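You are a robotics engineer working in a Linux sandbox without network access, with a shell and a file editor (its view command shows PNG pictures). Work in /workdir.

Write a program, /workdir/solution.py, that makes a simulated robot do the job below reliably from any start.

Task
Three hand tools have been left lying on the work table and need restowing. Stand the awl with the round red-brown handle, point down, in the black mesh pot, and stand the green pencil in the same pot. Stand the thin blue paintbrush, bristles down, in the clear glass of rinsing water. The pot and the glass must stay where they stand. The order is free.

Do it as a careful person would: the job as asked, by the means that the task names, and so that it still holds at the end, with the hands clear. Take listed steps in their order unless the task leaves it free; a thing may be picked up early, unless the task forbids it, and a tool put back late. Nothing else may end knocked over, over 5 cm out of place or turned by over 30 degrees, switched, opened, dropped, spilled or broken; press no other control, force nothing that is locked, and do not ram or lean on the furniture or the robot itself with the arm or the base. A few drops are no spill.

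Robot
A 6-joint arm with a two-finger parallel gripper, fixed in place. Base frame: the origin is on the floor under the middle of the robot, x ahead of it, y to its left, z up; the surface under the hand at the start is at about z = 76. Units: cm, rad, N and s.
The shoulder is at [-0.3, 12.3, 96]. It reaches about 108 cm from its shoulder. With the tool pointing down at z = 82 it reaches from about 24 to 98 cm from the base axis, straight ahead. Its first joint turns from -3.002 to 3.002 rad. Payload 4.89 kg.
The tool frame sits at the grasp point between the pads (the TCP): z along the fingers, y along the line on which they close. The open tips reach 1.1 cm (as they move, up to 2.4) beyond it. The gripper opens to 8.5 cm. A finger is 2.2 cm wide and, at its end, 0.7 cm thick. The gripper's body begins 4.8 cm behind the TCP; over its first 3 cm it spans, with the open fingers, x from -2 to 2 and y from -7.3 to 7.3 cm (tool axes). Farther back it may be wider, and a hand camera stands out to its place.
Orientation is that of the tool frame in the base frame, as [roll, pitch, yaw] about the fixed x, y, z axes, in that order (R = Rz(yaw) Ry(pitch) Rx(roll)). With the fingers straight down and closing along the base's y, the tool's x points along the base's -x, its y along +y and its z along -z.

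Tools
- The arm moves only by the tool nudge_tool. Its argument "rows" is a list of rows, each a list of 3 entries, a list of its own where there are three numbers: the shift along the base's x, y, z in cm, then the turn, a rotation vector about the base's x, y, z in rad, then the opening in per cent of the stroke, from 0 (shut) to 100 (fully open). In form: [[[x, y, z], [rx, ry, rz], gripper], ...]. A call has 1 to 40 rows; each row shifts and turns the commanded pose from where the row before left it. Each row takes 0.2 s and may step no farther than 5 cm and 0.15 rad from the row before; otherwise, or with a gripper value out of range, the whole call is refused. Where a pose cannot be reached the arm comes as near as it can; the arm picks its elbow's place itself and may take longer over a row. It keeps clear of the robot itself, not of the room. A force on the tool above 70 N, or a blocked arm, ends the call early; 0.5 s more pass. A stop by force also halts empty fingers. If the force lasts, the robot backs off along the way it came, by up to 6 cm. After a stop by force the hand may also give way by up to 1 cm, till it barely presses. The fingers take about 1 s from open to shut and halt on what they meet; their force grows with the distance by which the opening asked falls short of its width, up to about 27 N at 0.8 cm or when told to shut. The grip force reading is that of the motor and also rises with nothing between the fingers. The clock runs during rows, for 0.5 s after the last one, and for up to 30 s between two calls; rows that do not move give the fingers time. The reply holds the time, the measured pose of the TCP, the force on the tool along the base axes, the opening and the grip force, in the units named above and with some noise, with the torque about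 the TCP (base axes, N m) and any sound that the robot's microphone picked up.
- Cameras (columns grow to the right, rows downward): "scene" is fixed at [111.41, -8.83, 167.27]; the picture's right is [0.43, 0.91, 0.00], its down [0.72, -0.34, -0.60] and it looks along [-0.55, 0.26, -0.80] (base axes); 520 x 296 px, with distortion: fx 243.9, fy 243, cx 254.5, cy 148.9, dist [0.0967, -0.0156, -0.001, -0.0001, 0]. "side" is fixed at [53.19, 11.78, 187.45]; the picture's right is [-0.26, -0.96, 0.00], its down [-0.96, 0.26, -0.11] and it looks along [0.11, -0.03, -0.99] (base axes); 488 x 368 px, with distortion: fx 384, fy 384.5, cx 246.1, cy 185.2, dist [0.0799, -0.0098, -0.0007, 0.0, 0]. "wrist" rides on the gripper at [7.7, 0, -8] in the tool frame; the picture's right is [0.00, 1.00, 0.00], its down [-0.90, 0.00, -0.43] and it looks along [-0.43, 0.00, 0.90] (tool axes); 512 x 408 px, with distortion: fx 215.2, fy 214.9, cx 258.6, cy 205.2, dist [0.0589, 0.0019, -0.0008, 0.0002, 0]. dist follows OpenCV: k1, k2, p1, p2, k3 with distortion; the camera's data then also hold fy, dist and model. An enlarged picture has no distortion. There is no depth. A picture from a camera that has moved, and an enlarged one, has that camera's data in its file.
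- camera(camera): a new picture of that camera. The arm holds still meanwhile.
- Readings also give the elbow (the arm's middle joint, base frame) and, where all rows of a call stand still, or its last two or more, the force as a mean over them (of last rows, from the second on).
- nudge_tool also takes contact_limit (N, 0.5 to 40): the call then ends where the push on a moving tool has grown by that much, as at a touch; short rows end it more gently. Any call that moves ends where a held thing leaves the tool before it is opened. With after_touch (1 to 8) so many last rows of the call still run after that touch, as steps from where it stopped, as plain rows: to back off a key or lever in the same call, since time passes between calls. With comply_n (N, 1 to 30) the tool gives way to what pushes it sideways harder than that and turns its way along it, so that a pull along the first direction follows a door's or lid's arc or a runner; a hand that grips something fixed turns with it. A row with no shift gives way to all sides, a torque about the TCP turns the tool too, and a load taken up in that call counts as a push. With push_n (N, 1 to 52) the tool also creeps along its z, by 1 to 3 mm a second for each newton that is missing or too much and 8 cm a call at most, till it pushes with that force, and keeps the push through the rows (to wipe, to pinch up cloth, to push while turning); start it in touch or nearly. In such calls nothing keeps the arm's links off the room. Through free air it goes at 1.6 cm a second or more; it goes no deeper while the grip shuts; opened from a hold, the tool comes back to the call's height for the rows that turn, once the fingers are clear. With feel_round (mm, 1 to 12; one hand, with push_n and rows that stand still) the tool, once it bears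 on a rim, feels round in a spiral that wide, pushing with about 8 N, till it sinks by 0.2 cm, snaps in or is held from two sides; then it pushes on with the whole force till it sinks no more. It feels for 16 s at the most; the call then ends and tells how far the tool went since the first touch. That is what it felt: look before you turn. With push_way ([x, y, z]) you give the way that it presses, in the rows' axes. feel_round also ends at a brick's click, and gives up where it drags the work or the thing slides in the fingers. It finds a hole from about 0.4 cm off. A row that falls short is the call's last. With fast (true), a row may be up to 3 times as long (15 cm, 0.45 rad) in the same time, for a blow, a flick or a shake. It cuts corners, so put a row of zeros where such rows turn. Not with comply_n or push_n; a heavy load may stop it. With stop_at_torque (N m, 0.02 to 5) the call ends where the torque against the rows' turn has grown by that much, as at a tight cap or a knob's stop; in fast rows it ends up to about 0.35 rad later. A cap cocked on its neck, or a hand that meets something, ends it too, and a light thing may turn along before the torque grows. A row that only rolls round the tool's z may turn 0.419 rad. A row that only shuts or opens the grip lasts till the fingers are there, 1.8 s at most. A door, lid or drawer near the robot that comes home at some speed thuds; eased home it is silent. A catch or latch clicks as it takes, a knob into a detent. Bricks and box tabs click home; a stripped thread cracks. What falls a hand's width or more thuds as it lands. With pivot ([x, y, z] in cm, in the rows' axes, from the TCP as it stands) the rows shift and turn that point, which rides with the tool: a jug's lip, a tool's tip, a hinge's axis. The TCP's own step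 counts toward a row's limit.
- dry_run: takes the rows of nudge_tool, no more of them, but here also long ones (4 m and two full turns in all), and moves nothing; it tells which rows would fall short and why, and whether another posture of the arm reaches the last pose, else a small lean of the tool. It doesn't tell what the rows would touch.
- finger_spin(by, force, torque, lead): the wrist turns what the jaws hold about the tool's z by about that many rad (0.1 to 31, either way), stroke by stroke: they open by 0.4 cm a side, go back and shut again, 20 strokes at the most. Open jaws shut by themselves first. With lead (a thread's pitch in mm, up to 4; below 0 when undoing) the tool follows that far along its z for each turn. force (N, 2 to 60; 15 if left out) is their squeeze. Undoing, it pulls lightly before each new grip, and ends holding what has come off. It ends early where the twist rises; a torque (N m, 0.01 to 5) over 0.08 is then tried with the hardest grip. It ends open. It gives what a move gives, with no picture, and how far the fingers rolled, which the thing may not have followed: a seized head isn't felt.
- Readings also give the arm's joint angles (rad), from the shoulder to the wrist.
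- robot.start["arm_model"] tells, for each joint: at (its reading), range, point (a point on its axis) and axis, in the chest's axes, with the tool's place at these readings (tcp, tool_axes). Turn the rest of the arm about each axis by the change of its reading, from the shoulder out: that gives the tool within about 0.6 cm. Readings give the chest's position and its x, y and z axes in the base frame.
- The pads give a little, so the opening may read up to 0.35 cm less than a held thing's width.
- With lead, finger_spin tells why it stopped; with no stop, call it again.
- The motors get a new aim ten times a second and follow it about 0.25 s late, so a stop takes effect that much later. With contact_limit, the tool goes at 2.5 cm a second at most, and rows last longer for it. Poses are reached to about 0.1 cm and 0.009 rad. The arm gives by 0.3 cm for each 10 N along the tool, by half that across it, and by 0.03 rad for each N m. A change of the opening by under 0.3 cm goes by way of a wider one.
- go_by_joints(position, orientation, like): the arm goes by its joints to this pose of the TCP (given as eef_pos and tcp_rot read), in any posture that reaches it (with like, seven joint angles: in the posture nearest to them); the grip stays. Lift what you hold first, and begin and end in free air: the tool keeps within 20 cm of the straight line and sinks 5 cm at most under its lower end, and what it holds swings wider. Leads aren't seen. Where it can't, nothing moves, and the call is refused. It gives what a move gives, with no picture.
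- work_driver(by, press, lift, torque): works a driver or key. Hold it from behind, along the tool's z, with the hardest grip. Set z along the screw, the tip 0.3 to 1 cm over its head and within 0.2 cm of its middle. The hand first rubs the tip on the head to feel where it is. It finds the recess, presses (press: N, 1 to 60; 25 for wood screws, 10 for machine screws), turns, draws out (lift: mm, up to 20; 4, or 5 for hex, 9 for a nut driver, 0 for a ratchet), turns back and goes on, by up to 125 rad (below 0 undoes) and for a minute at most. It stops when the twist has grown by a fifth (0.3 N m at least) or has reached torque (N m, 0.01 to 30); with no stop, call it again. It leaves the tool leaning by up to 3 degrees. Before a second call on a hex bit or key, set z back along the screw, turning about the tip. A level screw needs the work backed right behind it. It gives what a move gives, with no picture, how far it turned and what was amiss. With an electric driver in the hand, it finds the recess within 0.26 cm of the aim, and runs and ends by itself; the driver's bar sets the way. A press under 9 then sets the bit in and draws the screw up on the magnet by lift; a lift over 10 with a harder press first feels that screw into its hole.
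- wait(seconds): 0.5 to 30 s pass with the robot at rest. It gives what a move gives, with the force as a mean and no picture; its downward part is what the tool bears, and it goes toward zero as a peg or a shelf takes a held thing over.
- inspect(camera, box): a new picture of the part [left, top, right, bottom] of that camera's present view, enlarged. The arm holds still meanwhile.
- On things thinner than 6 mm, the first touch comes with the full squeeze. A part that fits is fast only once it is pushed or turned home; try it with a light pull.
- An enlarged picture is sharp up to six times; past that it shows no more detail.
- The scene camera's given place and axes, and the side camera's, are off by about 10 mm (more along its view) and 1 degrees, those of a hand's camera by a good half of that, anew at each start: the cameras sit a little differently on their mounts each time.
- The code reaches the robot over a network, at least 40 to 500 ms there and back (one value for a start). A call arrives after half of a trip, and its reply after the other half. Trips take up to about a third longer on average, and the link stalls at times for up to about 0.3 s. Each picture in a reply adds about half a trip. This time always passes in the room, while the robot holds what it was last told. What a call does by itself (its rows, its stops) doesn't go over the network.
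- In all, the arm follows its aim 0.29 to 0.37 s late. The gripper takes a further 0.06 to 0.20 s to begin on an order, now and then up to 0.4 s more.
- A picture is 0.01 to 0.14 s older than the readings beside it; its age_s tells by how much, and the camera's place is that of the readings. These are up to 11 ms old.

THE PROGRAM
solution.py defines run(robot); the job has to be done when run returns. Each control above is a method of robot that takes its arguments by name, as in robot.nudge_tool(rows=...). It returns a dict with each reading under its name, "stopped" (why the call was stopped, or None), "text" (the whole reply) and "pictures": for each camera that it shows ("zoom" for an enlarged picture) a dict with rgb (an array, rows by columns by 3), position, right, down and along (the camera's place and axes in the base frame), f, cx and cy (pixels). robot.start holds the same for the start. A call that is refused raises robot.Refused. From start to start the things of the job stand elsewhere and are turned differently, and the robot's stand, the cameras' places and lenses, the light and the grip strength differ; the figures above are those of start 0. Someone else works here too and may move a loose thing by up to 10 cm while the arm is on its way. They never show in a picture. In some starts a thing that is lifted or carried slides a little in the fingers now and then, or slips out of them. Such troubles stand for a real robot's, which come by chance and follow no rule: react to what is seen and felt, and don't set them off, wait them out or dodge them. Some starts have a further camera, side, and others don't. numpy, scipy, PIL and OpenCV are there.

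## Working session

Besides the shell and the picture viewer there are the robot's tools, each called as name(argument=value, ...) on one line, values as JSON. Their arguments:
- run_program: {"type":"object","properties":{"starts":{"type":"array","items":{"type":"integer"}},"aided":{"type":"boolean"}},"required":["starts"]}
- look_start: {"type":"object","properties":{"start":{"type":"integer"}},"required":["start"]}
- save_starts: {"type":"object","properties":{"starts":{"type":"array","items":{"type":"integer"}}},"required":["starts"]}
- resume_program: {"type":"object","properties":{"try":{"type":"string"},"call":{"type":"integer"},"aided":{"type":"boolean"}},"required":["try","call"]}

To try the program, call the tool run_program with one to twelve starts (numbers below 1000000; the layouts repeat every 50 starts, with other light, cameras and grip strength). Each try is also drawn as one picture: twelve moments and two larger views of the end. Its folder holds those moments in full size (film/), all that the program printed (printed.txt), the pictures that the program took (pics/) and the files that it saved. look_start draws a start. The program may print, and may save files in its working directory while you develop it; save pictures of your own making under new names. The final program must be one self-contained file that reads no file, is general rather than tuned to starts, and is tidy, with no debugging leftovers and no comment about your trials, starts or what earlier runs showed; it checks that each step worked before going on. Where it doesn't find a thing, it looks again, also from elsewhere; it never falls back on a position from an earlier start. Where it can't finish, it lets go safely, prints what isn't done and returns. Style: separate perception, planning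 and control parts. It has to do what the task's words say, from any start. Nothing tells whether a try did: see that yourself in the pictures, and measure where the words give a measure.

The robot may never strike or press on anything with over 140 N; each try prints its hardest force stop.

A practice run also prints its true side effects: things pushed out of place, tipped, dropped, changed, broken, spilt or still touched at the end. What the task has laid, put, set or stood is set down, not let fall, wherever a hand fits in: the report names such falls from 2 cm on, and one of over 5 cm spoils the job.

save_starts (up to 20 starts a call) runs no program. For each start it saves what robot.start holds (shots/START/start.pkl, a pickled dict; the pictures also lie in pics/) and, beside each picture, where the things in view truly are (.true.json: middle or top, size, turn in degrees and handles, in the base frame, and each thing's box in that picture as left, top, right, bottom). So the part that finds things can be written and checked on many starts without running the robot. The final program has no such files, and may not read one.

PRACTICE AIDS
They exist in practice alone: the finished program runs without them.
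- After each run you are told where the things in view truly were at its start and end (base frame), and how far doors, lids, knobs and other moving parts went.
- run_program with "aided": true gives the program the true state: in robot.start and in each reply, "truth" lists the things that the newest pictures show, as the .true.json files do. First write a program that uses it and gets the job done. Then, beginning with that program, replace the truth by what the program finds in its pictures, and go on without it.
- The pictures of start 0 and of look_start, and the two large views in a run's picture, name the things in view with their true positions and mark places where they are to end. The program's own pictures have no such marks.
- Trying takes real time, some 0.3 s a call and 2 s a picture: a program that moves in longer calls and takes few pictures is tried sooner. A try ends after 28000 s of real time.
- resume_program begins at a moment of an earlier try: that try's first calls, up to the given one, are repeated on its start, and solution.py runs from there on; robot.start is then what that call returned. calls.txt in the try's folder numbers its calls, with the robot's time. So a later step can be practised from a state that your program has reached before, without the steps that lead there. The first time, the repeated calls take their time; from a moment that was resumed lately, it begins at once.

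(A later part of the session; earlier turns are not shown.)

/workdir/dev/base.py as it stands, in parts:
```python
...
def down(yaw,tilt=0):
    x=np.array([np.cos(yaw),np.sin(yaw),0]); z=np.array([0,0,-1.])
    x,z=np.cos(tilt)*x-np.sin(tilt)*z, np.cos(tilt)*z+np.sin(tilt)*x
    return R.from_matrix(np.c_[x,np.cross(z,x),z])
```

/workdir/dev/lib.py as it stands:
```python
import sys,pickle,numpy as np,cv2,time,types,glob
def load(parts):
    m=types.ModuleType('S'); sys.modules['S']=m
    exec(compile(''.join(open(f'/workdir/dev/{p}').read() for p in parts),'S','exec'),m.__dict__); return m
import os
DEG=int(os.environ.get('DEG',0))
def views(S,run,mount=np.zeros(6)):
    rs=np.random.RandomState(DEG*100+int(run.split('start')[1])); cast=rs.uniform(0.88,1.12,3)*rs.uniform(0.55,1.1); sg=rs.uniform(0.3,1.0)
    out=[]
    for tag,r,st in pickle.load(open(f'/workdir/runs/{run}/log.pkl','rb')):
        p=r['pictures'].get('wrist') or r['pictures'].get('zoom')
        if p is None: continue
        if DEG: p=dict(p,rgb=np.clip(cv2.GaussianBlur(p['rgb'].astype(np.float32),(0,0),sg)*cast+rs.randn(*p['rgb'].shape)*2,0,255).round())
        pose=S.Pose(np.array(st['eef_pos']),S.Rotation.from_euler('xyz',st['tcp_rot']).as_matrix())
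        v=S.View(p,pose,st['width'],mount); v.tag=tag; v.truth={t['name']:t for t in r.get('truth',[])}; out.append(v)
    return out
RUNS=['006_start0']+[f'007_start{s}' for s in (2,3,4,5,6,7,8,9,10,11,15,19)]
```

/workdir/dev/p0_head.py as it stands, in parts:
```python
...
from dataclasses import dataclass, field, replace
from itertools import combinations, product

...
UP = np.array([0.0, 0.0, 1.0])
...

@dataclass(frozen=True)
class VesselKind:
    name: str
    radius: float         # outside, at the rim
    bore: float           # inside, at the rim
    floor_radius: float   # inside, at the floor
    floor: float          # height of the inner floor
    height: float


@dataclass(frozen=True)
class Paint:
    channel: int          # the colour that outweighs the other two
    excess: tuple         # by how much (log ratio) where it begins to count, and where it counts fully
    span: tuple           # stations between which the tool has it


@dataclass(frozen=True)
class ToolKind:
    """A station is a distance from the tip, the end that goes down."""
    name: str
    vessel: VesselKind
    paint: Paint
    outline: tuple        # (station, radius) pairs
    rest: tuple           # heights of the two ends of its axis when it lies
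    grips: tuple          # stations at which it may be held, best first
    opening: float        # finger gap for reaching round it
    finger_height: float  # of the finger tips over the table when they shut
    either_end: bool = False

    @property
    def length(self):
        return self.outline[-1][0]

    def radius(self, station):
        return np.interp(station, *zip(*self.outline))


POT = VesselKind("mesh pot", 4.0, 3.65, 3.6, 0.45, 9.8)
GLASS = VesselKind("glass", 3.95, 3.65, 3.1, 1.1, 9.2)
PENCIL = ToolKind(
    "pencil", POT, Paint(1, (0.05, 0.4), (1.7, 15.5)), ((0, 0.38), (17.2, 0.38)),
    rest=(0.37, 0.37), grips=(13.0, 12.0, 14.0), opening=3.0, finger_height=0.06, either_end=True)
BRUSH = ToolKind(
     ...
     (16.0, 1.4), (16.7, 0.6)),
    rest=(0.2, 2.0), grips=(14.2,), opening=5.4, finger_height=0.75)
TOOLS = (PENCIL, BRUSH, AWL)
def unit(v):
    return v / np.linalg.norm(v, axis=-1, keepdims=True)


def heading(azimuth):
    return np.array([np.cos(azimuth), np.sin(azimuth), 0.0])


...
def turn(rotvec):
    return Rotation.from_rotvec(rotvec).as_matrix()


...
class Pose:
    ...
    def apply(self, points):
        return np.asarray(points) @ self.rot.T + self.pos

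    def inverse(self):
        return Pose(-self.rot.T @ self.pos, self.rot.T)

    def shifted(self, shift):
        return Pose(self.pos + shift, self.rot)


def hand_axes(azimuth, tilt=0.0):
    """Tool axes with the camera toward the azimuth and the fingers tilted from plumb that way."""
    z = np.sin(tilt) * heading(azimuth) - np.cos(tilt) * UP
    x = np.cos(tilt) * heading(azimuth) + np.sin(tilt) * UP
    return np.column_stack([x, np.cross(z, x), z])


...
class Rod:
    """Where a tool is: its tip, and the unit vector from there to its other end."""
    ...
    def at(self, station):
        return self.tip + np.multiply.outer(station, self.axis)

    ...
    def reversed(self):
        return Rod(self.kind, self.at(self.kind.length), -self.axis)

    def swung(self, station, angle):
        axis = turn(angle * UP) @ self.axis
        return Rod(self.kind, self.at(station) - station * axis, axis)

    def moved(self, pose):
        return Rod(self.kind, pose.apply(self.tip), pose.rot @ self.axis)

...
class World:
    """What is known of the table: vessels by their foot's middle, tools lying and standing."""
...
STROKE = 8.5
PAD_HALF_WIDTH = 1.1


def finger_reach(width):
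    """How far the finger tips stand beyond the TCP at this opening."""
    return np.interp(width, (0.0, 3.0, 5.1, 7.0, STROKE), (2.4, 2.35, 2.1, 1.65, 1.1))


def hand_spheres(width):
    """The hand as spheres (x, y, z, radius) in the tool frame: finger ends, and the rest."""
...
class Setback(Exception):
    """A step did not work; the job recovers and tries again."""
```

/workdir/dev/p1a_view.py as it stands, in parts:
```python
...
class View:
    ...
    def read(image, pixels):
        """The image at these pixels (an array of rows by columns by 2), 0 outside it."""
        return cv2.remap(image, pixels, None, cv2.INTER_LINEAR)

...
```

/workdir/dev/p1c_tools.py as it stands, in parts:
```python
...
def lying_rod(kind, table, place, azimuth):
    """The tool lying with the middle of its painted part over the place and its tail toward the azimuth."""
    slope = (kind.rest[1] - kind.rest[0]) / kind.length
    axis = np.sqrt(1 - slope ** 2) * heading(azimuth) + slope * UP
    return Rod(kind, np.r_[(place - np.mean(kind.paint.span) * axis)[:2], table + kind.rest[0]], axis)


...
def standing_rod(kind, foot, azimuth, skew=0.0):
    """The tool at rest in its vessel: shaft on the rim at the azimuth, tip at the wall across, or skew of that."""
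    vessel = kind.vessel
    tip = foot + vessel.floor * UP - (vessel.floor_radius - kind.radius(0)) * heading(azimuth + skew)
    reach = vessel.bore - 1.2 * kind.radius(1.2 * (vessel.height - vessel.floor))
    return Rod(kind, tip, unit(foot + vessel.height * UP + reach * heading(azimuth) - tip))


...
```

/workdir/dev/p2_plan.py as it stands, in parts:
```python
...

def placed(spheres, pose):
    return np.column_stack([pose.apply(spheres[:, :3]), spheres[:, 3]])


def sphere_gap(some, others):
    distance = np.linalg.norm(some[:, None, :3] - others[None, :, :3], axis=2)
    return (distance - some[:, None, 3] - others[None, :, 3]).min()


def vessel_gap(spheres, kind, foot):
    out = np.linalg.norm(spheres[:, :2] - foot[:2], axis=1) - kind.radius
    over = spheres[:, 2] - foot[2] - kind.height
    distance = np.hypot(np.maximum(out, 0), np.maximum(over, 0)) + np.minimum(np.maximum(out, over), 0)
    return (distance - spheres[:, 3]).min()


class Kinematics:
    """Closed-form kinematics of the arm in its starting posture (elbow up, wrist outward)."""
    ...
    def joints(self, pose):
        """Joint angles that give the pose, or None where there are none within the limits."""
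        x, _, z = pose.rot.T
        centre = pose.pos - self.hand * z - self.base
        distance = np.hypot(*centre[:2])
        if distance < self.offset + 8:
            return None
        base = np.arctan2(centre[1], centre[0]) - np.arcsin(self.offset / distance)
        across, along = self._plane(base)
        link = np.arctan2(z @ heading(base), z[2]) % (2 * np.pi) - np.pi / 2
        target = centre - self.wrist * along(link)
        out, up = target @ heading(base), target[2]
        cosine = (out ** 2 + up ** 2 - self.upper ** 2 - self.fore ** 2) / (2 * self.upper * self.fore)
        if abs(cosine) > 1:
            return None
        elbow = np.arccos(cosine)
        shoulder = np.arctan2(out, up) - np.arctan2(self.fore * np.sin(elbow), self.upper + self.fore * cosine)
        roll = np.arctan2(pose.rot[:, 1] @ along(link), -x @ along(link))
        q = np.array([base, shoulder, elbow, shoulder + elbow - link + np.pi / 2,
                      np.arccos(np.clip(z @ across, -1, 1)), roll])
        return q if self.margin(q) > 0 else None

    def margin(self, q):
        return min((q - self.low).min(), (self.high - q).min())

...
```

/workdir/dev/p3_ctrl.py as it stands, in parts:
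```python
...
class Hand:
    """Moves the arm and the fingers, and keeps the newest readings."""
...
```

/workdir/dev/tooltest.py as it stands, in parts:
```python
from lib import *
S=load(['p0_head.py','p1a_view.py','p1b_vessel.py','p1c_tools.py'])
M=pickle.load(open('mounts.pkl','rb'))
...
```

```bash
cd /workdir/dev; python - <<'EOF'
s=open('p0_head.py').read()
s=s.replace('''    floor: float          # height of the inner floor
    height: float
''','''    floor: float          # height of the inner floor
    rim: float            # height of the rim's middle
    height: float
''')
s=s.replace('3.6, 0.45, 9.8)','3.6, 0.45, 9.62, 9.8)').replace('3.1, 1.1, 9.2)','3.1, 1.1, 9.15, 9.2)')
s=s.replace('''    opening: float        # finger gap for reaching round it
''','''    openings: tuple       # finger gaps for reaching round it, best first
''').replace('opening=3.0','openings=(3.0, 1.9)').replace('opening=5.4','openings=(5.4, 4.6)')
s=s.replace('''    def swung(self''','''    def shifted(self, shift):
        return Rod(self.kind, self.tip + shift, self.axis)

    def swung(self''')
s=s.replace('''def heading(azimuth):''','''def level(v):
    return v * (1, 1, 0)


def distance(a, b):
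    return np.linalg.norm(a - b, axis=-1)


def heading(azimuth):''')
s=s.replace('''        return Pose(self.pos + shift, self.rot)
''','''        return Pose(self.pos + shift, self.rot)

    def is_near(self, other, shift, angle):
        return distance(self.pos, other.pos) < shift and np.trace(self.rot @ other.rot.T) > 1 + 2 * np.cos(angle)
''')
s=s.replace('''PAD_HALF_WIDTH = 1.1
''','''PAD_HALF_WIDTH = 1.1
HAND_CAMERA = np.array([7.7, 0.0, -8.0])
''')
open('p0_head.py','w').write(s)

s=open('p2_plan.py').read()
s=s[:s.index('@dataclass\nclass Grasp')]
s=s.replace('''    distance = np.linalg.norm(some[:, None, :3] - others[None, :, :3], axis=2)
    return (distance - some[:, None, 3] - others[None, :, 3]).min()''','''    return (distance(some[:, None, :3], others[:, :3]) - some[:, None, 3] - others[:, 3]).min()''')
s=s.replace('''    out = np.linalg.norm(spheres[:, :2] - foot[:2], axis=1) - kind.radius''','''    out = distance(spheres[:, :2], foot[:2]) - kind.radius''')
s=s.replace('''    distance = np.hypot(np.maximum(out, 0), np.maximum(over, 0)) + np.minimum(np.maximum(out, over), 0)
    return (distance - spheres[:, 3]).min()''','''    signed = np.hypot(np.maximum(out, 0), np.maximum(over, 0)) + np.minimum(np.maximum(out, over), 0)
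    return (signed - spheres[:, 3]).min()''')
s=s.replace('''        distance = np.hypot(*centre[:2])
        if distance < self.offset + 8:
            return None
        base = np.arctan2(centre[1], centre[0]) - np.arcsin(self.offset / distance)''','''        radius = np.hypot(*centre[:2])
        if radius < self.offset + 8:
            return None
        base = np.arctan2(centre[1], centre[0]) - np.arcsin(self.offset / radius)''')
s+='''@dataclass
class Grasp:
    pose: Pose      # where the fingers shut
    hover: Pose     # above it, clear of the vessels
    opening: float
    held: Rod       # the tool in the tool frame
    cost: float


@dataclass(frozen=True)
class Slot:
    """A way to stand a tool in its vessel."""
    azimuth: float  # toward which it will lean
    offset: float   # of its plane from the vessel's middle
    roll: float     # of the hand about it
    slant: float    # from plumb as it goes in


@dataclass
class Stand:
    view: Pose      # the camera sees the tool and the whole vessel
    entry: Pose     # tip over the vessel's mouth
    inside: Pose    # tip under the rim
    down: Pose      # tip on the floor
    leaning: list   # from there till the shaft is nearly on the rim
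    away: Pose      # fingers drawn back from the tool


def pinched(rod):
    """A tool that lies between the pads (tool frame), as it is once they have shut on it."""
    station = (np.array([0, 0, 1.8]) - rod.tip) @ rod.axis
    axis = unit(rod.axis * (1, 0, 1))
    return Rod(rod.kind, rod.at(station) * (1, 0, 1) - station * axis, axis)


class Planner:
    def __init__(self, kinematics, world):
        self.arm, self.world = kinematics, world
        self.shunned = []   # poses that led to a setback

    def gap(self, spheres, ignore=None):
        """Least distance from the spheres to the vessels and to the tools that stand in them."""
        gaps = [vessel_gap(spheres, kind, foot) for kind, foot in self.world.vessels.items() if kind is not ignore]
        gaps += [sphere_gap(spheres, rod.spheres()) for rod in self.world.standing.values()]
        return min(gaps, default=np.inf)

    def clearance(self, pose, width):
        """Room round the hand and the arm at a pose; minus infinity if it is out of reach."""
        q = self.arm.joints(pose)
        if q is None:
            return -np.inf
        fingers, body = hand_spheres(width)
        bulk = np.vstack([placed(body, pose), self.arm.spheres(q)])
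        over_table = (bulk[:, 2] - bulk[:, 3]).min() - self.world.table
        return min(self.gap(np.vstack([bulk, placed(fingers, pose)])), over_table + 1.0)

    def strain(self, pose, q_now):
        """Cost of a pose: far from the present joint angles, near their limits, or tried in vain."""
        q = self.arm.joints(pose)
        return (0.15 * np.abs(q - q_now).sum() + 6 * max(0.0, 0.3 - self.arm.margin(q))
                + 1.5 * sum(pose.is_near(other, 4, 0.25) for other in self.shunned))

    # ---- free moves

    def route(self, start, q_start, goal, width, held):
        """Poses from start to goal, arched as high as is needed to clear everything."""
        q_goal = self.arm.joints(goal)
        if q_goal is None:
            raise Setback("the goal of a move is out of reach")
        count = int(max(distance(goal.pos, start.pos) / 3, np.abs(q_goal - q_start).max() / 0.1)) + 1
        shares = np.linspace(0, 1, count + 1)[1:]
        axes = [self.arm.axes(q_start + (q_goal - q_start) * t) for t in shares]

        def room(pose):
            spheres = placed(np.vstack(hand_spheres(width)), pose)
            gap = self.clearance(pose, width)
            if held is not None:
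                spheres = np.vstack([spheres, held.moved(pose).spheres()])
                gap = min(gap, self.gap(spheres))
            return min(gap, (spheres[:, 2] - spheres[:, 3]).min() - self.world.table - 8.5)

        wanted = min(2.5, room(goal) - 0.1, max(room(start), -10) - 0.1)
        inward = unit(level(self.arm.base - (start.pos + goal.pos) / 2))
        for rise, pull in sorted(product((0, 3, 6, 10, 15, 21), (0, 5, 11, 18)), key=sum):
            arch = rise * UP + pull * inward
            poses = [Pose(start.pos + (goal.pos - start.pos) * t + arch * min(1, 4 * t, 4 - 4 * t), rot)
                     for t, rot in zip(shares, axes)]
            if all(room(pose) >= wanted for pose in poses):
                rolls = [q_start[5]] + [self.arm.joints(pose)[5] for pose in poses]
                if np.abs(np.diff(rolls)).max() < 1:
                    return poses[:-1] + [goal]
        raise Setback("there is no clear way for a move")

    def way_up(self, pose, width, held):
        """Poses straight up, as far as the arm reaches, till the hand and its load are over the rims."""
        spheres = placed(np.vstack(hand_spheres(width)), pose)
        if held is not None:
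            spheres = np.vstack([spheres, held.moved(pose).spheres()])
        rise = self.world.table + CRUISE + 1 - (spheres[:, 2] - spheres[:, 3]).min()
        poses = (pose.shifted(height * UP) for height in np.arange(2, rise + 2, 2))
        return list(takewhile(lambda up: self.arm.joints(up) is not None, poses))

    # ---- looking

    @staticmethod
    def viewpoint(target, reach, azimuth, lean):
        """The hand pose that shows the target over the fingers, from so far off and off plumb."""
        rot = hand_axes(azimuth, lean)
        return Pose(target - rot @ (HAND_CAMERA + reach * np.array([-0.15, 0, 0.99])), rot)

    def survey(self, q_now, tour):
        """Viewpoints over the ground that the arm can reach; each tour has others."""
        poses = []
        for bearing, out, twist, lean in ((-22, 70, -30, 14), (-16, 86, 60, 0), (3, 80, 120, 14), (22, 80, 30, -8),
                                          (44, 62, -40, 8), (46, 46, -120, 16), (20, 50, -60, -6), (0, 58, 30, 18)):
            bearing = np.radians(bearing + (0, -14, 14)[tour % 3])
            target = level(self.arm.base) + out * heading(bearing) + self.world.table * UP
            pose = self.viewpoint(target, 45, bearing + np.pi + (-1) ** tour * np.radians(twist), np.radians(lean))
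            nearer = (pose.shifted(-pull * heading(bearing)) for pull in range(0, 30, 3))
            poses += [p for p in nearer if self.clearance(p.shifted(3 * UP), STROKE) > 2][:1]
        first = min(range(len(poses)), key=lambda i: np.abs(self.arm.joints(poses[i]) - q_now)[:3].sum())
        return poses[first:] + poses[:first]

    def two_sides(self, target, reach, q_now):
        """Two viewpoints that show the target from different sides."""
        bearing = np.arctan2(target[1] - self.arm.base[1], target[0] - self.arm.base[0])
        options = []
        for twist, lean in product(np.linspace(-2.8, 2.8, 9), (-0.35, -0.15, -0.55, -0.8)):
            pose = self.viewpoint(target, reach, bearing + np.pi + twist, lean)
            if self.clearance(pose, STROKE) > 3:
                options.append((pose, 2 * abs(lean + 0.35)))
        if not options:
            raise Setback("there is no viewpoint within reach")
        first = min(options, key=lambda option: option[1] + self.strain(option[0], q_now))[0]

        def cost(option):
            apart = distance(option[0].apply(HAND_CAMERA), first.apply(HAND_CAMERA)) / reach
            return option[1] + self.strain(option[0], self.arm.joints(first)) + 6 * max(0.0, 0.5 - apart)

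        return first, min(options, key=cost)[0]

    # ---- picking up

    def grasp_pose(self, rod, station, tilt, roll, opening):
        """The hand leans along the lying tool, camera on the tip's side, pads low about it."""
        kind = rod.kind
        ahead = unit(level(-rod.axis))
        rot = turn(ahead * roll) @ hand_axes(np.arctan2(ahead[1], ahead[0]), tilt)
        x, _, z = rot.T
        grip = rod.at(station)
        lowest = self.world.table + kind.finger_height + abs(np.sin(roll)) * (opening / 2 + 0.7)
        depth = max(grip[2] - lowest, 0.2) / np.cos(roll)
        bite = min(depth / max(np.tan(tilt), 1e-3), 2 * PAD_HALF_WIDTH) - depth * np.tan(tilt)
        corner = grip - ahead * bite / 2 - depth * (turn(ahead * roll) @ UP)
        return Pose(corner + PAD_HALF_WIDTH * x - finger_reach(2 * kind.radius(station)) * z, rot)

    def grasp(self, lying, q_now):
        """The best way to pick up a lying tool."""
        kind = lying.kind
        others = [rod.spheres() for rod in self.world.lying.values() if rod.kind is not kind]
        rods = (lying, lying.reversed()) if kind.either_end else (lying,)
        rolls = (0, 8, -8, 16, -16) if kind.radius(kind.grips[0]) > 1 else (0,)
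        best = None
        for tilt, roll, swing, (rank, station), (narrow, opening), rod in product(
                (40, 48, 32, 22, 10, 0, -15), rolls, (0, 9, -9), enumerate(kind.grips), enumerate(kind.openings), rods):
            cost = abs(tilt - 40) / 15 + abs(roll) / 8 + abs(swing) / 6 + 0.3 * rank + 0.6 * narrow
            if best is not None and cost > best.cost:
                continue
            rod = rod.swung(station, np.radians(swing))   # the shutting pads will turn it so
            pose = self.grasp_pose(rod, station, np.radians(tilt), np.radians(roll), opening)
            column = [pose.shifted(height * UP) for height in np.linspace(0, CRUISE, 6)]
            rooms = list(takewhile(np.isfinite, (self.clearance(p, opening) for p in column)))
            if len(rooms) < 3 or min(rooms) < 0.6:
                continue
            hover = column[len(rooms) - 1]
            beside = min((sphere_gap(placed(hand_spheres(opening)[0], pose), other) for other in others), default=1)
            cost += (1.5 * max(0.0, 2.5 - min(rooms)) + 4 * max(0.0, 0.6 - beside) + 0.4 * (len(column) - len(rooms))
                     + max(self.strain(pose, q_now), self.strain(hover, q_now)))
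            if best is None or cost < best.cost:
                best = Grasp(pose, hover, opening, rod.moved(pose.inverse()), cost)
        if best is None:
            raise Setback(f"the hand cannot get at the {kind.name}")
        return best

    # ---- standing up

    def stand(self, held, slot):
        """Hand poses that bring the held tool into the slot."""
        kind, vessel = held.kind, held.kind.vessel
        out, side = heading(slot.azimuth), heading(slot.azimuth + np.pi / 2)
        foot = self.world.vessels[vessel] + slot.offset * side
        mouth, depth = foot + vessel.height * UP, vessel.height - vessel.floor
        low = np.sqrt((vessel.floor_radius - kind.radius(0.5) - 0.8) ** 2 - slot.offset ** 2)
        high = np.sqrt((vessel.bore - 1.15 * kind.radius(1.15 * depth) - 0.45) ** 2 - slot.offset ** 2)
        on_floor, full_slant = foot + vessel.floor * UP - low * out, np.arctan2(low + high, depth)
        held_side = unit(np.array([0, 1, 0]) - held.axis[1] * held.axis)
        held_axes = np.column_stack([held.axis, held_side, np.cross(held.axis, held_side)])

        def hand(tip, slant):
            axis = np.cos(slant) * UP + np.sin(slant) * out
            across = turn(axis * slot.roll) @ side
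            rot = np.column_stack([axis, across, np.cross(axis, across)]) @ held_axes.T
            return Pose(tip - rot @ held.tip, rot)

        slant = min(slot.slant, full_slant)
        leaning = [hand(on_floor + 0.25 * UP, angle) for angle in np.linspace(slant, full_slant, 4)]
        view = hand(mouth + 5.5 * UP, max(slant, np.arccos(-held.axis[2]) - np.radians(40)))
        camera, sight = view.apply(HAND_CAMERA), view.rot[:, 2]
        view = view.shifted(mouth - camera - sight * (mouth[2] - camera[2]) / sight[2])
        return Stand(view, hand(mouth + 3 * UP, slant), hand(mouth - 2 * UP + 0.2 * level(on_floor - mouth), slant),
                     hand(on_floor, slant), leaning, leaning[-1].shifted(2 * UP - 5 * leaning[-1].rot[:, 2]))

    def slot_cost(self, held, width, slot, q_now):
        """How tight the way into the slot is for the hand and for the tool; infinite where there is none."""
        way = self.stand(held, slot)
        rooms = []
        for pose, spread in ((way.view, 0), (way.entry, 0), (way.down.shifted(-UP), 0),
                             (way.leaning[-1], 2), (way.away, 2), (way.away.shifted(3 * UP), 2)):
            rooms.append(self.clearance(pose, width + spread))
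            if rooms[-1] < 0.3:
                return np.inf
        halfway = way.down.shifted((way.inside.pos - way.down.pos) / 2)
        passing = min(self.gap(held.moved(pose).spheres(), ignore=held.kind.vessel)
                      for pose in (way.view, way.entry, way.inside, halfway, way.down, *way.leaning[1:]))
        return (1.5 * max(0.0, 1.6 - min(rooms)) + 5 * max(0.0, 0.9 - passing)
                + max(self.strain(pose, q_now) for pose in (way.view, way.down, way.leaning[-1], way.away)))

    def slot(self, held, width, q_now):
        """The best slot for the held tool: upright and square to the hand if there is room for that."""
        shared = any(kind.vessel is held.kind.vessel for kind in self.world.standing)
        best, least = None, np.inf
        for slant, roll in product(np.radians((10, 30)), np.radians((0, 25, -25, 55, -55))):
            awkward = 2 * slant + 1.5 * abs(roll)
            for azimuth, offset in product(np.radians(np.arange(0, 360, 15)), (-1.7, 1.7) if shared else (0.0,)):
                if awkward + 0.3 < least:
                    slot = Slot(azimuth, offset, roll, slant)
                    cost = awkward + self.slot_cost(held, width, slot, q_now)
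                    if cost < least:
                        best, least = slot, cost
        if best is None:
            raise Setback(f"there is no way into the {held.kind.vessel.name}")
        return best


'''
s=s.replace('def placed(spheres','CRUISE = 12.0   # height over the table at which things are carried\n\n\ndef placed(spheres')
open('p2_plan.py','w').write(s)
s=open('p0_head.py').read().replace('import combinations, product','import combinations, product, takewhile')
open('p0_head.py','w').write(s)
EOF
cat > plantest.py <<'EOF'
from lib import *
import json
S=load(['p0_head.py','p1a_view.py','p1b_vessel.py','p1c_tools.py','p2_plan.py','p3_ctrl.py'])
NAMES={'pencil':S.PENCIL,'awl':S.AWL,'art brush':S.BRUSH}
JIT=int(sys.argv[1]) if len(sys.argv)>1 else 0
rs=np.random.RandomState(JIT); tmax=0
for s in range(20):
    d=pickle.load(open(f'../shots/{s}/start.pkl','rb'))
    K=S.Kinematics(d); W=S.World(); P=S.Planner(K,W)
    class Rb: start=d
    h=S.Hand(Rb); q=h.joints
    for f in glob.glob(f'../shots/{s}/pics/*.true.json'):
        for t in json.load(open(f))['things']:
            if t['name']=='tool pot': W.vessels[S.POT]=np.array(t['centre'][:2]+[76.])
            if t['name']=='rinsing glass': W.vessels[S.GLASS]=np.array(t['centre'][:2]+[76.])
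            if t['name'] in NAMES:
                k=NAMES[t['name']]; r=S.lying_rod(k,76,np.zeros(3),np.radians(t['yaw']+180+(rs.uniform(-40,40) if JIT else 0))); W.lying[k]=r.shifted(S.level(np.array(t['centre'])-r.middle))
    if JIT:
        for k in list(W.vessels)+list(W.lying):
            for _ in range(20):
                sh=rs.uniform(4,10)*S.heading(rs.uniform(0,7))
                if k in W.vessels:
                    if all(S.vessel_gap(r.spheres(),k,W.vessels[k]+sh)>1.5 for r in W.lying.values()): W.vessels[k]=W.vessels[k]+sh; break
                elif P.gap(W.lying[k].shifted(sh).spheres())>1.5: W.lying[k]=W.lying[k].shifted(sh); break
    out=[]; pose=h.pose
    for k in S.TOOLS:
      try:
        g=P.grasp(W.lying[k],q); W.lying.pop(k)
        r=P.route(pose,q,g.hover,3,None)
        q=K.joints(g.hover); w_=2*k.radius(k.grips[0]); t0=time.time()
        sl=P.slot(g.held,w_,q); w=P.stand(g.held,sl); tmax=max(tmax,time.time()-t0)
        r=P.route(g.hover,q,w.view,w_,g.held)
        out.append(f"{k.name[:3]} c{g.cost:.1f} t{np.degrees(np.arccos(-g.pose.rot[2,2])):.0f} h{g.hover.pos[2]-g.pose.pos[2]:.0f} c{P.slot_cost(g.held,w_,sl,q):.1f} r{np.degrees(sl.roll):.0f} s{np.degrees(sl.slant):.0f} n{len(r)} z{max(p.pos[2] for p in r):.0f}")
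        W.standing[k]=S.standing_rod(k,W.vessels[k.vessel],sl.azimuth); pose=w.away.shifted(3*S.UP); q=K.joints(pose)
        for p in P.two_sides(W.vessels[k.vessel]+9*S.UP,32,q):
            P.route(pose,q,p,8.5,None); pose=p; q=K.joints(p)
      except S.Setback as e: out.append(f'{k.name} !!{e}')
    line=' | '.join(out)
    if not JIT or '!!' in line or 's30' in line: print(s,line)
print(tmax)
EOF
python plantest.py; for j in 1 2 3; do python plantest.py $j; done
```

```text
0 pen c0.4 t40 h12 c1.4 r0 s10 n18 z105 | pai c0.6 t40 h12 c0.8 r0 s10 n16 z104 | awl c0.6 t40 h12 c0.6 r0 s10 n14 z106
1 pen c0.5 t40 h12 c1.6 r0 s10 n25 z105 | pai c0.9 t40 h12 c1.1 r0 s10 n16 z104 | awl c0.7 t40 h12 c1.0 r0 s10 n33 z106
2 pen c1.4 t40 h12 c1.4 r0 s10 n22 z105 | pai c2.1 t22 h12 c1.2 r0 s10 n16 z103 | awl c0.7 t40 h12 c0.8 r0 s10 n15 z106
3 pen c0.7 t40 h12 c1.2 r0 s10 n14 z105 | pai c2.1 t40 h12 c1.2 r0 s10 n17 z104 | awl c0.7 t40 h12 c0.8 r0 s10 n33 z109
4 pen c0.3 t40 h12 c1.4 r0 s10 n22 z105 | pai c0.6 t40 h12 c0.8 r0 s10 n12 z104 | awl c0.6 t40 h12 c1.0 r0 s10 n37 z106
5 pen c0.9 t40 h12 c1.3 r0 s10 n26 z105 | pai c3.4 t40 h12 c1.2 r0 s10 n21 z104 | awl c0.6 t40 h12 c0.6 r0 s10 n13 z109
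6 pen c0.5 t40 h12 c1.3 r0 s10 n14 z105 | pai c0.8 t40 h12 c1.0 r0 s10 n12 z104 | awl c0.6 t40 h12 c0.6 r0 s10 n12 z106
7 pen c0.5 t40 h12 c1.2 r0 s10 n13 z105 | pai c2.1 t40 h12 c1.2 r0 s10 n24 z104 | awl c0.6 t40 h12 c1.0 r0 s10 n35 z106
8 pen c0.5 t40 h12 c1.3 r0 s10 n15 z105 | pai c0.7 t40 h12 c0.9 r0 s10 n18 z104 | awl c0.8 t40 h12 c0.6 r0 s10 n17 z106
9 pen c0.3 t40 h12 c1.2 r0 s10 n28 z105 | pai c0.8 t40 h12 c1.0 r0 s10 n21 z104 | awl c0.5 t40 h12 c0.9 r0 s10 n37 z106
10 pen c0.4 t40 h12 c1.4 r0 s10 n26 z105 | pai c0.5 t40 h12 c0.9 r0 s10 n19 z104 | awl c0.5 t40 h12 c1.0 r0 s10 n36 z106
11 pen c0.5 t40 h12 c1.5 r0 s10 n18 z105 | pai c2.4 t22 h12 c2.2 r0 s10 n10 z102 | awl c1.6 t41 h12 c0.7 r0 s10 n13 z107
12 pen c0.2 t40 h12 c1.3 r0 s10 n22 z105 | pai c0.6 t40 h12 c0.7 r0 s10 n16 z104 | awl c0.5 t40 h12 c0.8 r0 s10 n33 z106
13 pen c0.4 t40 h12 c1.4 r0 s10 n19 z105 | pai c0.6 t40 h12 c0.8 r0 s10 n15 z104 | awl c0.5 t40 h12 c0.8 r0 s10 n16 z106
14 pen c0.6 t40 h12 c1.3 r0 s10 n13 z105 | pai c0.7 t40 h12 c0.8 r0 s10 n14 z104 | awl c0.8 t40 h12 c1.0 r0 s10 n35 z106
15 pen c0.5 t40 h12 c1.4 r0 s10 n28 z105 | pai c0.6 t40 h12 c0.7 r0 s10 n16 z104 | awl c0.6 t40 h12 c0.7 r0 s10 n16 z106
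16 pen c0.4 t40 h12 c1.3 r0 s10 n14 z105 | pai c1.2 t40 h12 c0.9 r0 s10 n15 z104 | awl c1.1 t40 h12 c0.7 r0 s10 n17 z106
17 pen c0.4 t40 h12 c1.5 r0 s10 n18 z105 | pai c0.8 t40 h12 c0.8 r0 s10 n17 z104 | awl c0.6 t40 h12 c0.8 r0 s10 n15 z106
18 pen c0.4 t40 h12 c1.4 r0 s10 n26 z105 | pai c0.8 t40 h12 c1.0 r0 s10 n14 z104 | awl c0.8 t40 h12 c1.0 r0 s10 n33 z106
19 pen c0.4 t40 h12 c1.5 r0 s10 n22 z105 | pai c2.0 t22 h12 c1.1 r0 s10 n15 z103 | awl c0.7 t40 h12 c0.7 r0 s10 n14 z106
2.511842727661133
0 pen c0.4 t40 h12 c1.4 r0 s10 n19 z105 | pai c0.5 t40 h12 c0.7 r0 s10 n13 z104 | awl c6.1 t22 h12 c1.6 r25 s30 n19 z100
2 pen c0.4 t40 h12 c1.4 r0 s10 n21 z105 | pai c1.1 t40 h12 c1.1 r0 s10 n12 z104 | awl c3.4 t0 h12 c1.1 r-25 s30 n37 z102
8 pen c0.4 t40 h12 c1.3 r0 s10 n27 z105 | pai c0.7 t40 h12 c0.8 r0 s10 n13 z104 | awl c9.0 t22 h7 c1.7 r25 s30 n25 z100
2.9224650859832764
16 pen c0.4 t40 h12 c1.5 r0 s10 n21 z105 | pai c0.8 t40 h12 c0.8 r0 s10 n16 z104 | awl c6.3 t22 h12 c1.5 r25 s30 n20 z100
19 pencil !!there is no way into the mesh pot | pai c1.5 t32 h12 c1.1 r0 s10 n19 z103 | awl c2.7 t43 h12 c0.8 r0 s10 n15 z107
2.304398536682129
2.4048407077789307
```

```bash
cd /workdir/dev; sed -i "s/except S.Setback as e: out.append(f'{k.name} !!{e}')/except S.Setback as e: out.append(f'{k.name} !!{e} {[f.round() for f in W.vessels.values()]} tilt {np.degrees(np.arccos(-g.pose.rot[2,2])):.0f} {g.held.tip.round(1)}')/; s/if not JIT or '!!' in line or 's30' in line/if not JIT or '!!' in line/" plantest.py; (for j in 2 4 6 8; do python plantest.py $j; done > o0.txt & for j in 5 7 9 10; do python plantest.py $j; done > o1.txt; wait); cat o0.txt o1.txt
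```

```text
19 pencil !!there is no way into the mesh pot [array([48., 21., 76.]), array([86., -7., 76.])] tilt 40 [ 8.3 -0.   9.9] | pai c1.5 t32 h12 c1.1 r0 s10 n19 z103 | awl c2.7 t43 h12 c0.8 r0 s10 n15 z107
2.8558847904205322
5 pen c0.6 t40 h12 c1.5 r0 s10 n22 z105 | paintbrush !!there is no way into the glass [array([63., -0., 76.]), array([ 91., -17.,  76.])] tilt 15 [11.5 -0.  -1.4] | awl c1.2 t40 h12 c0.7 r0 s10 n15 z106
9 pen c0.7 t40 h12 c1.2 r0 s10 n14 z105 | paintbrush !!the hand cannot get at the paintbrush [array([54., 15., 76.]), array([71., -5., 76.])] tilt 40 [ 9.1  0.  10.5] | awl c1.9 t41 h12 c1.0 r0 s10 n32 z109
6.0236310958862305
3.449734926223755
2.8045976161956787
3.031665325164795
5 pen c0.5 t40 h12 c1.4 r0 s10 n21 z105 | paintbrush !!there is no way into the glass [array([58.,  5., 76.]), array([ 90., -11.,  76.])] tilt 15 [11.5 -0.  -1.4] | awl c1.1 t40 h12 c0.5 r0 s10 n14 z106
2.722745895385742
12 pencil !!there is no way into the mesh pot [array([48., 33., 76.]), array([ 79., -17.,  76.])] tilt 22 [10.4  0.   6.7] | pai c1.1 t32 h12 c0.9 r0 s10 n15 z103 | awl c0.6 t40 h12 c0.5 r0 s10 n12 z106
18 pencil !!there is no way into the mesh pot [array([29., 42., 76.]), array([ 81., -12.,  76.])] tilt 40 [8.3 0.  9.9] | pai c0.8 t40 h12 c0.9 r0 s10 n13 z104 | awl c5.0 t19 h12 c0.8 r0 s10 n19 z104
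3.020597219467163
12 pencil !!there is no way into the mesh pot [array([51., 25., 76.]), array([ 79., -18.,  76.])] tilt 22 [10.4  0.   6.7] | pai c0.5 t40 h12 c0.7 r0 s10 n16 z104 | awl c0.5 t40 h12 c0.6 r0 s10 n13 z106
2.149095058441162
```

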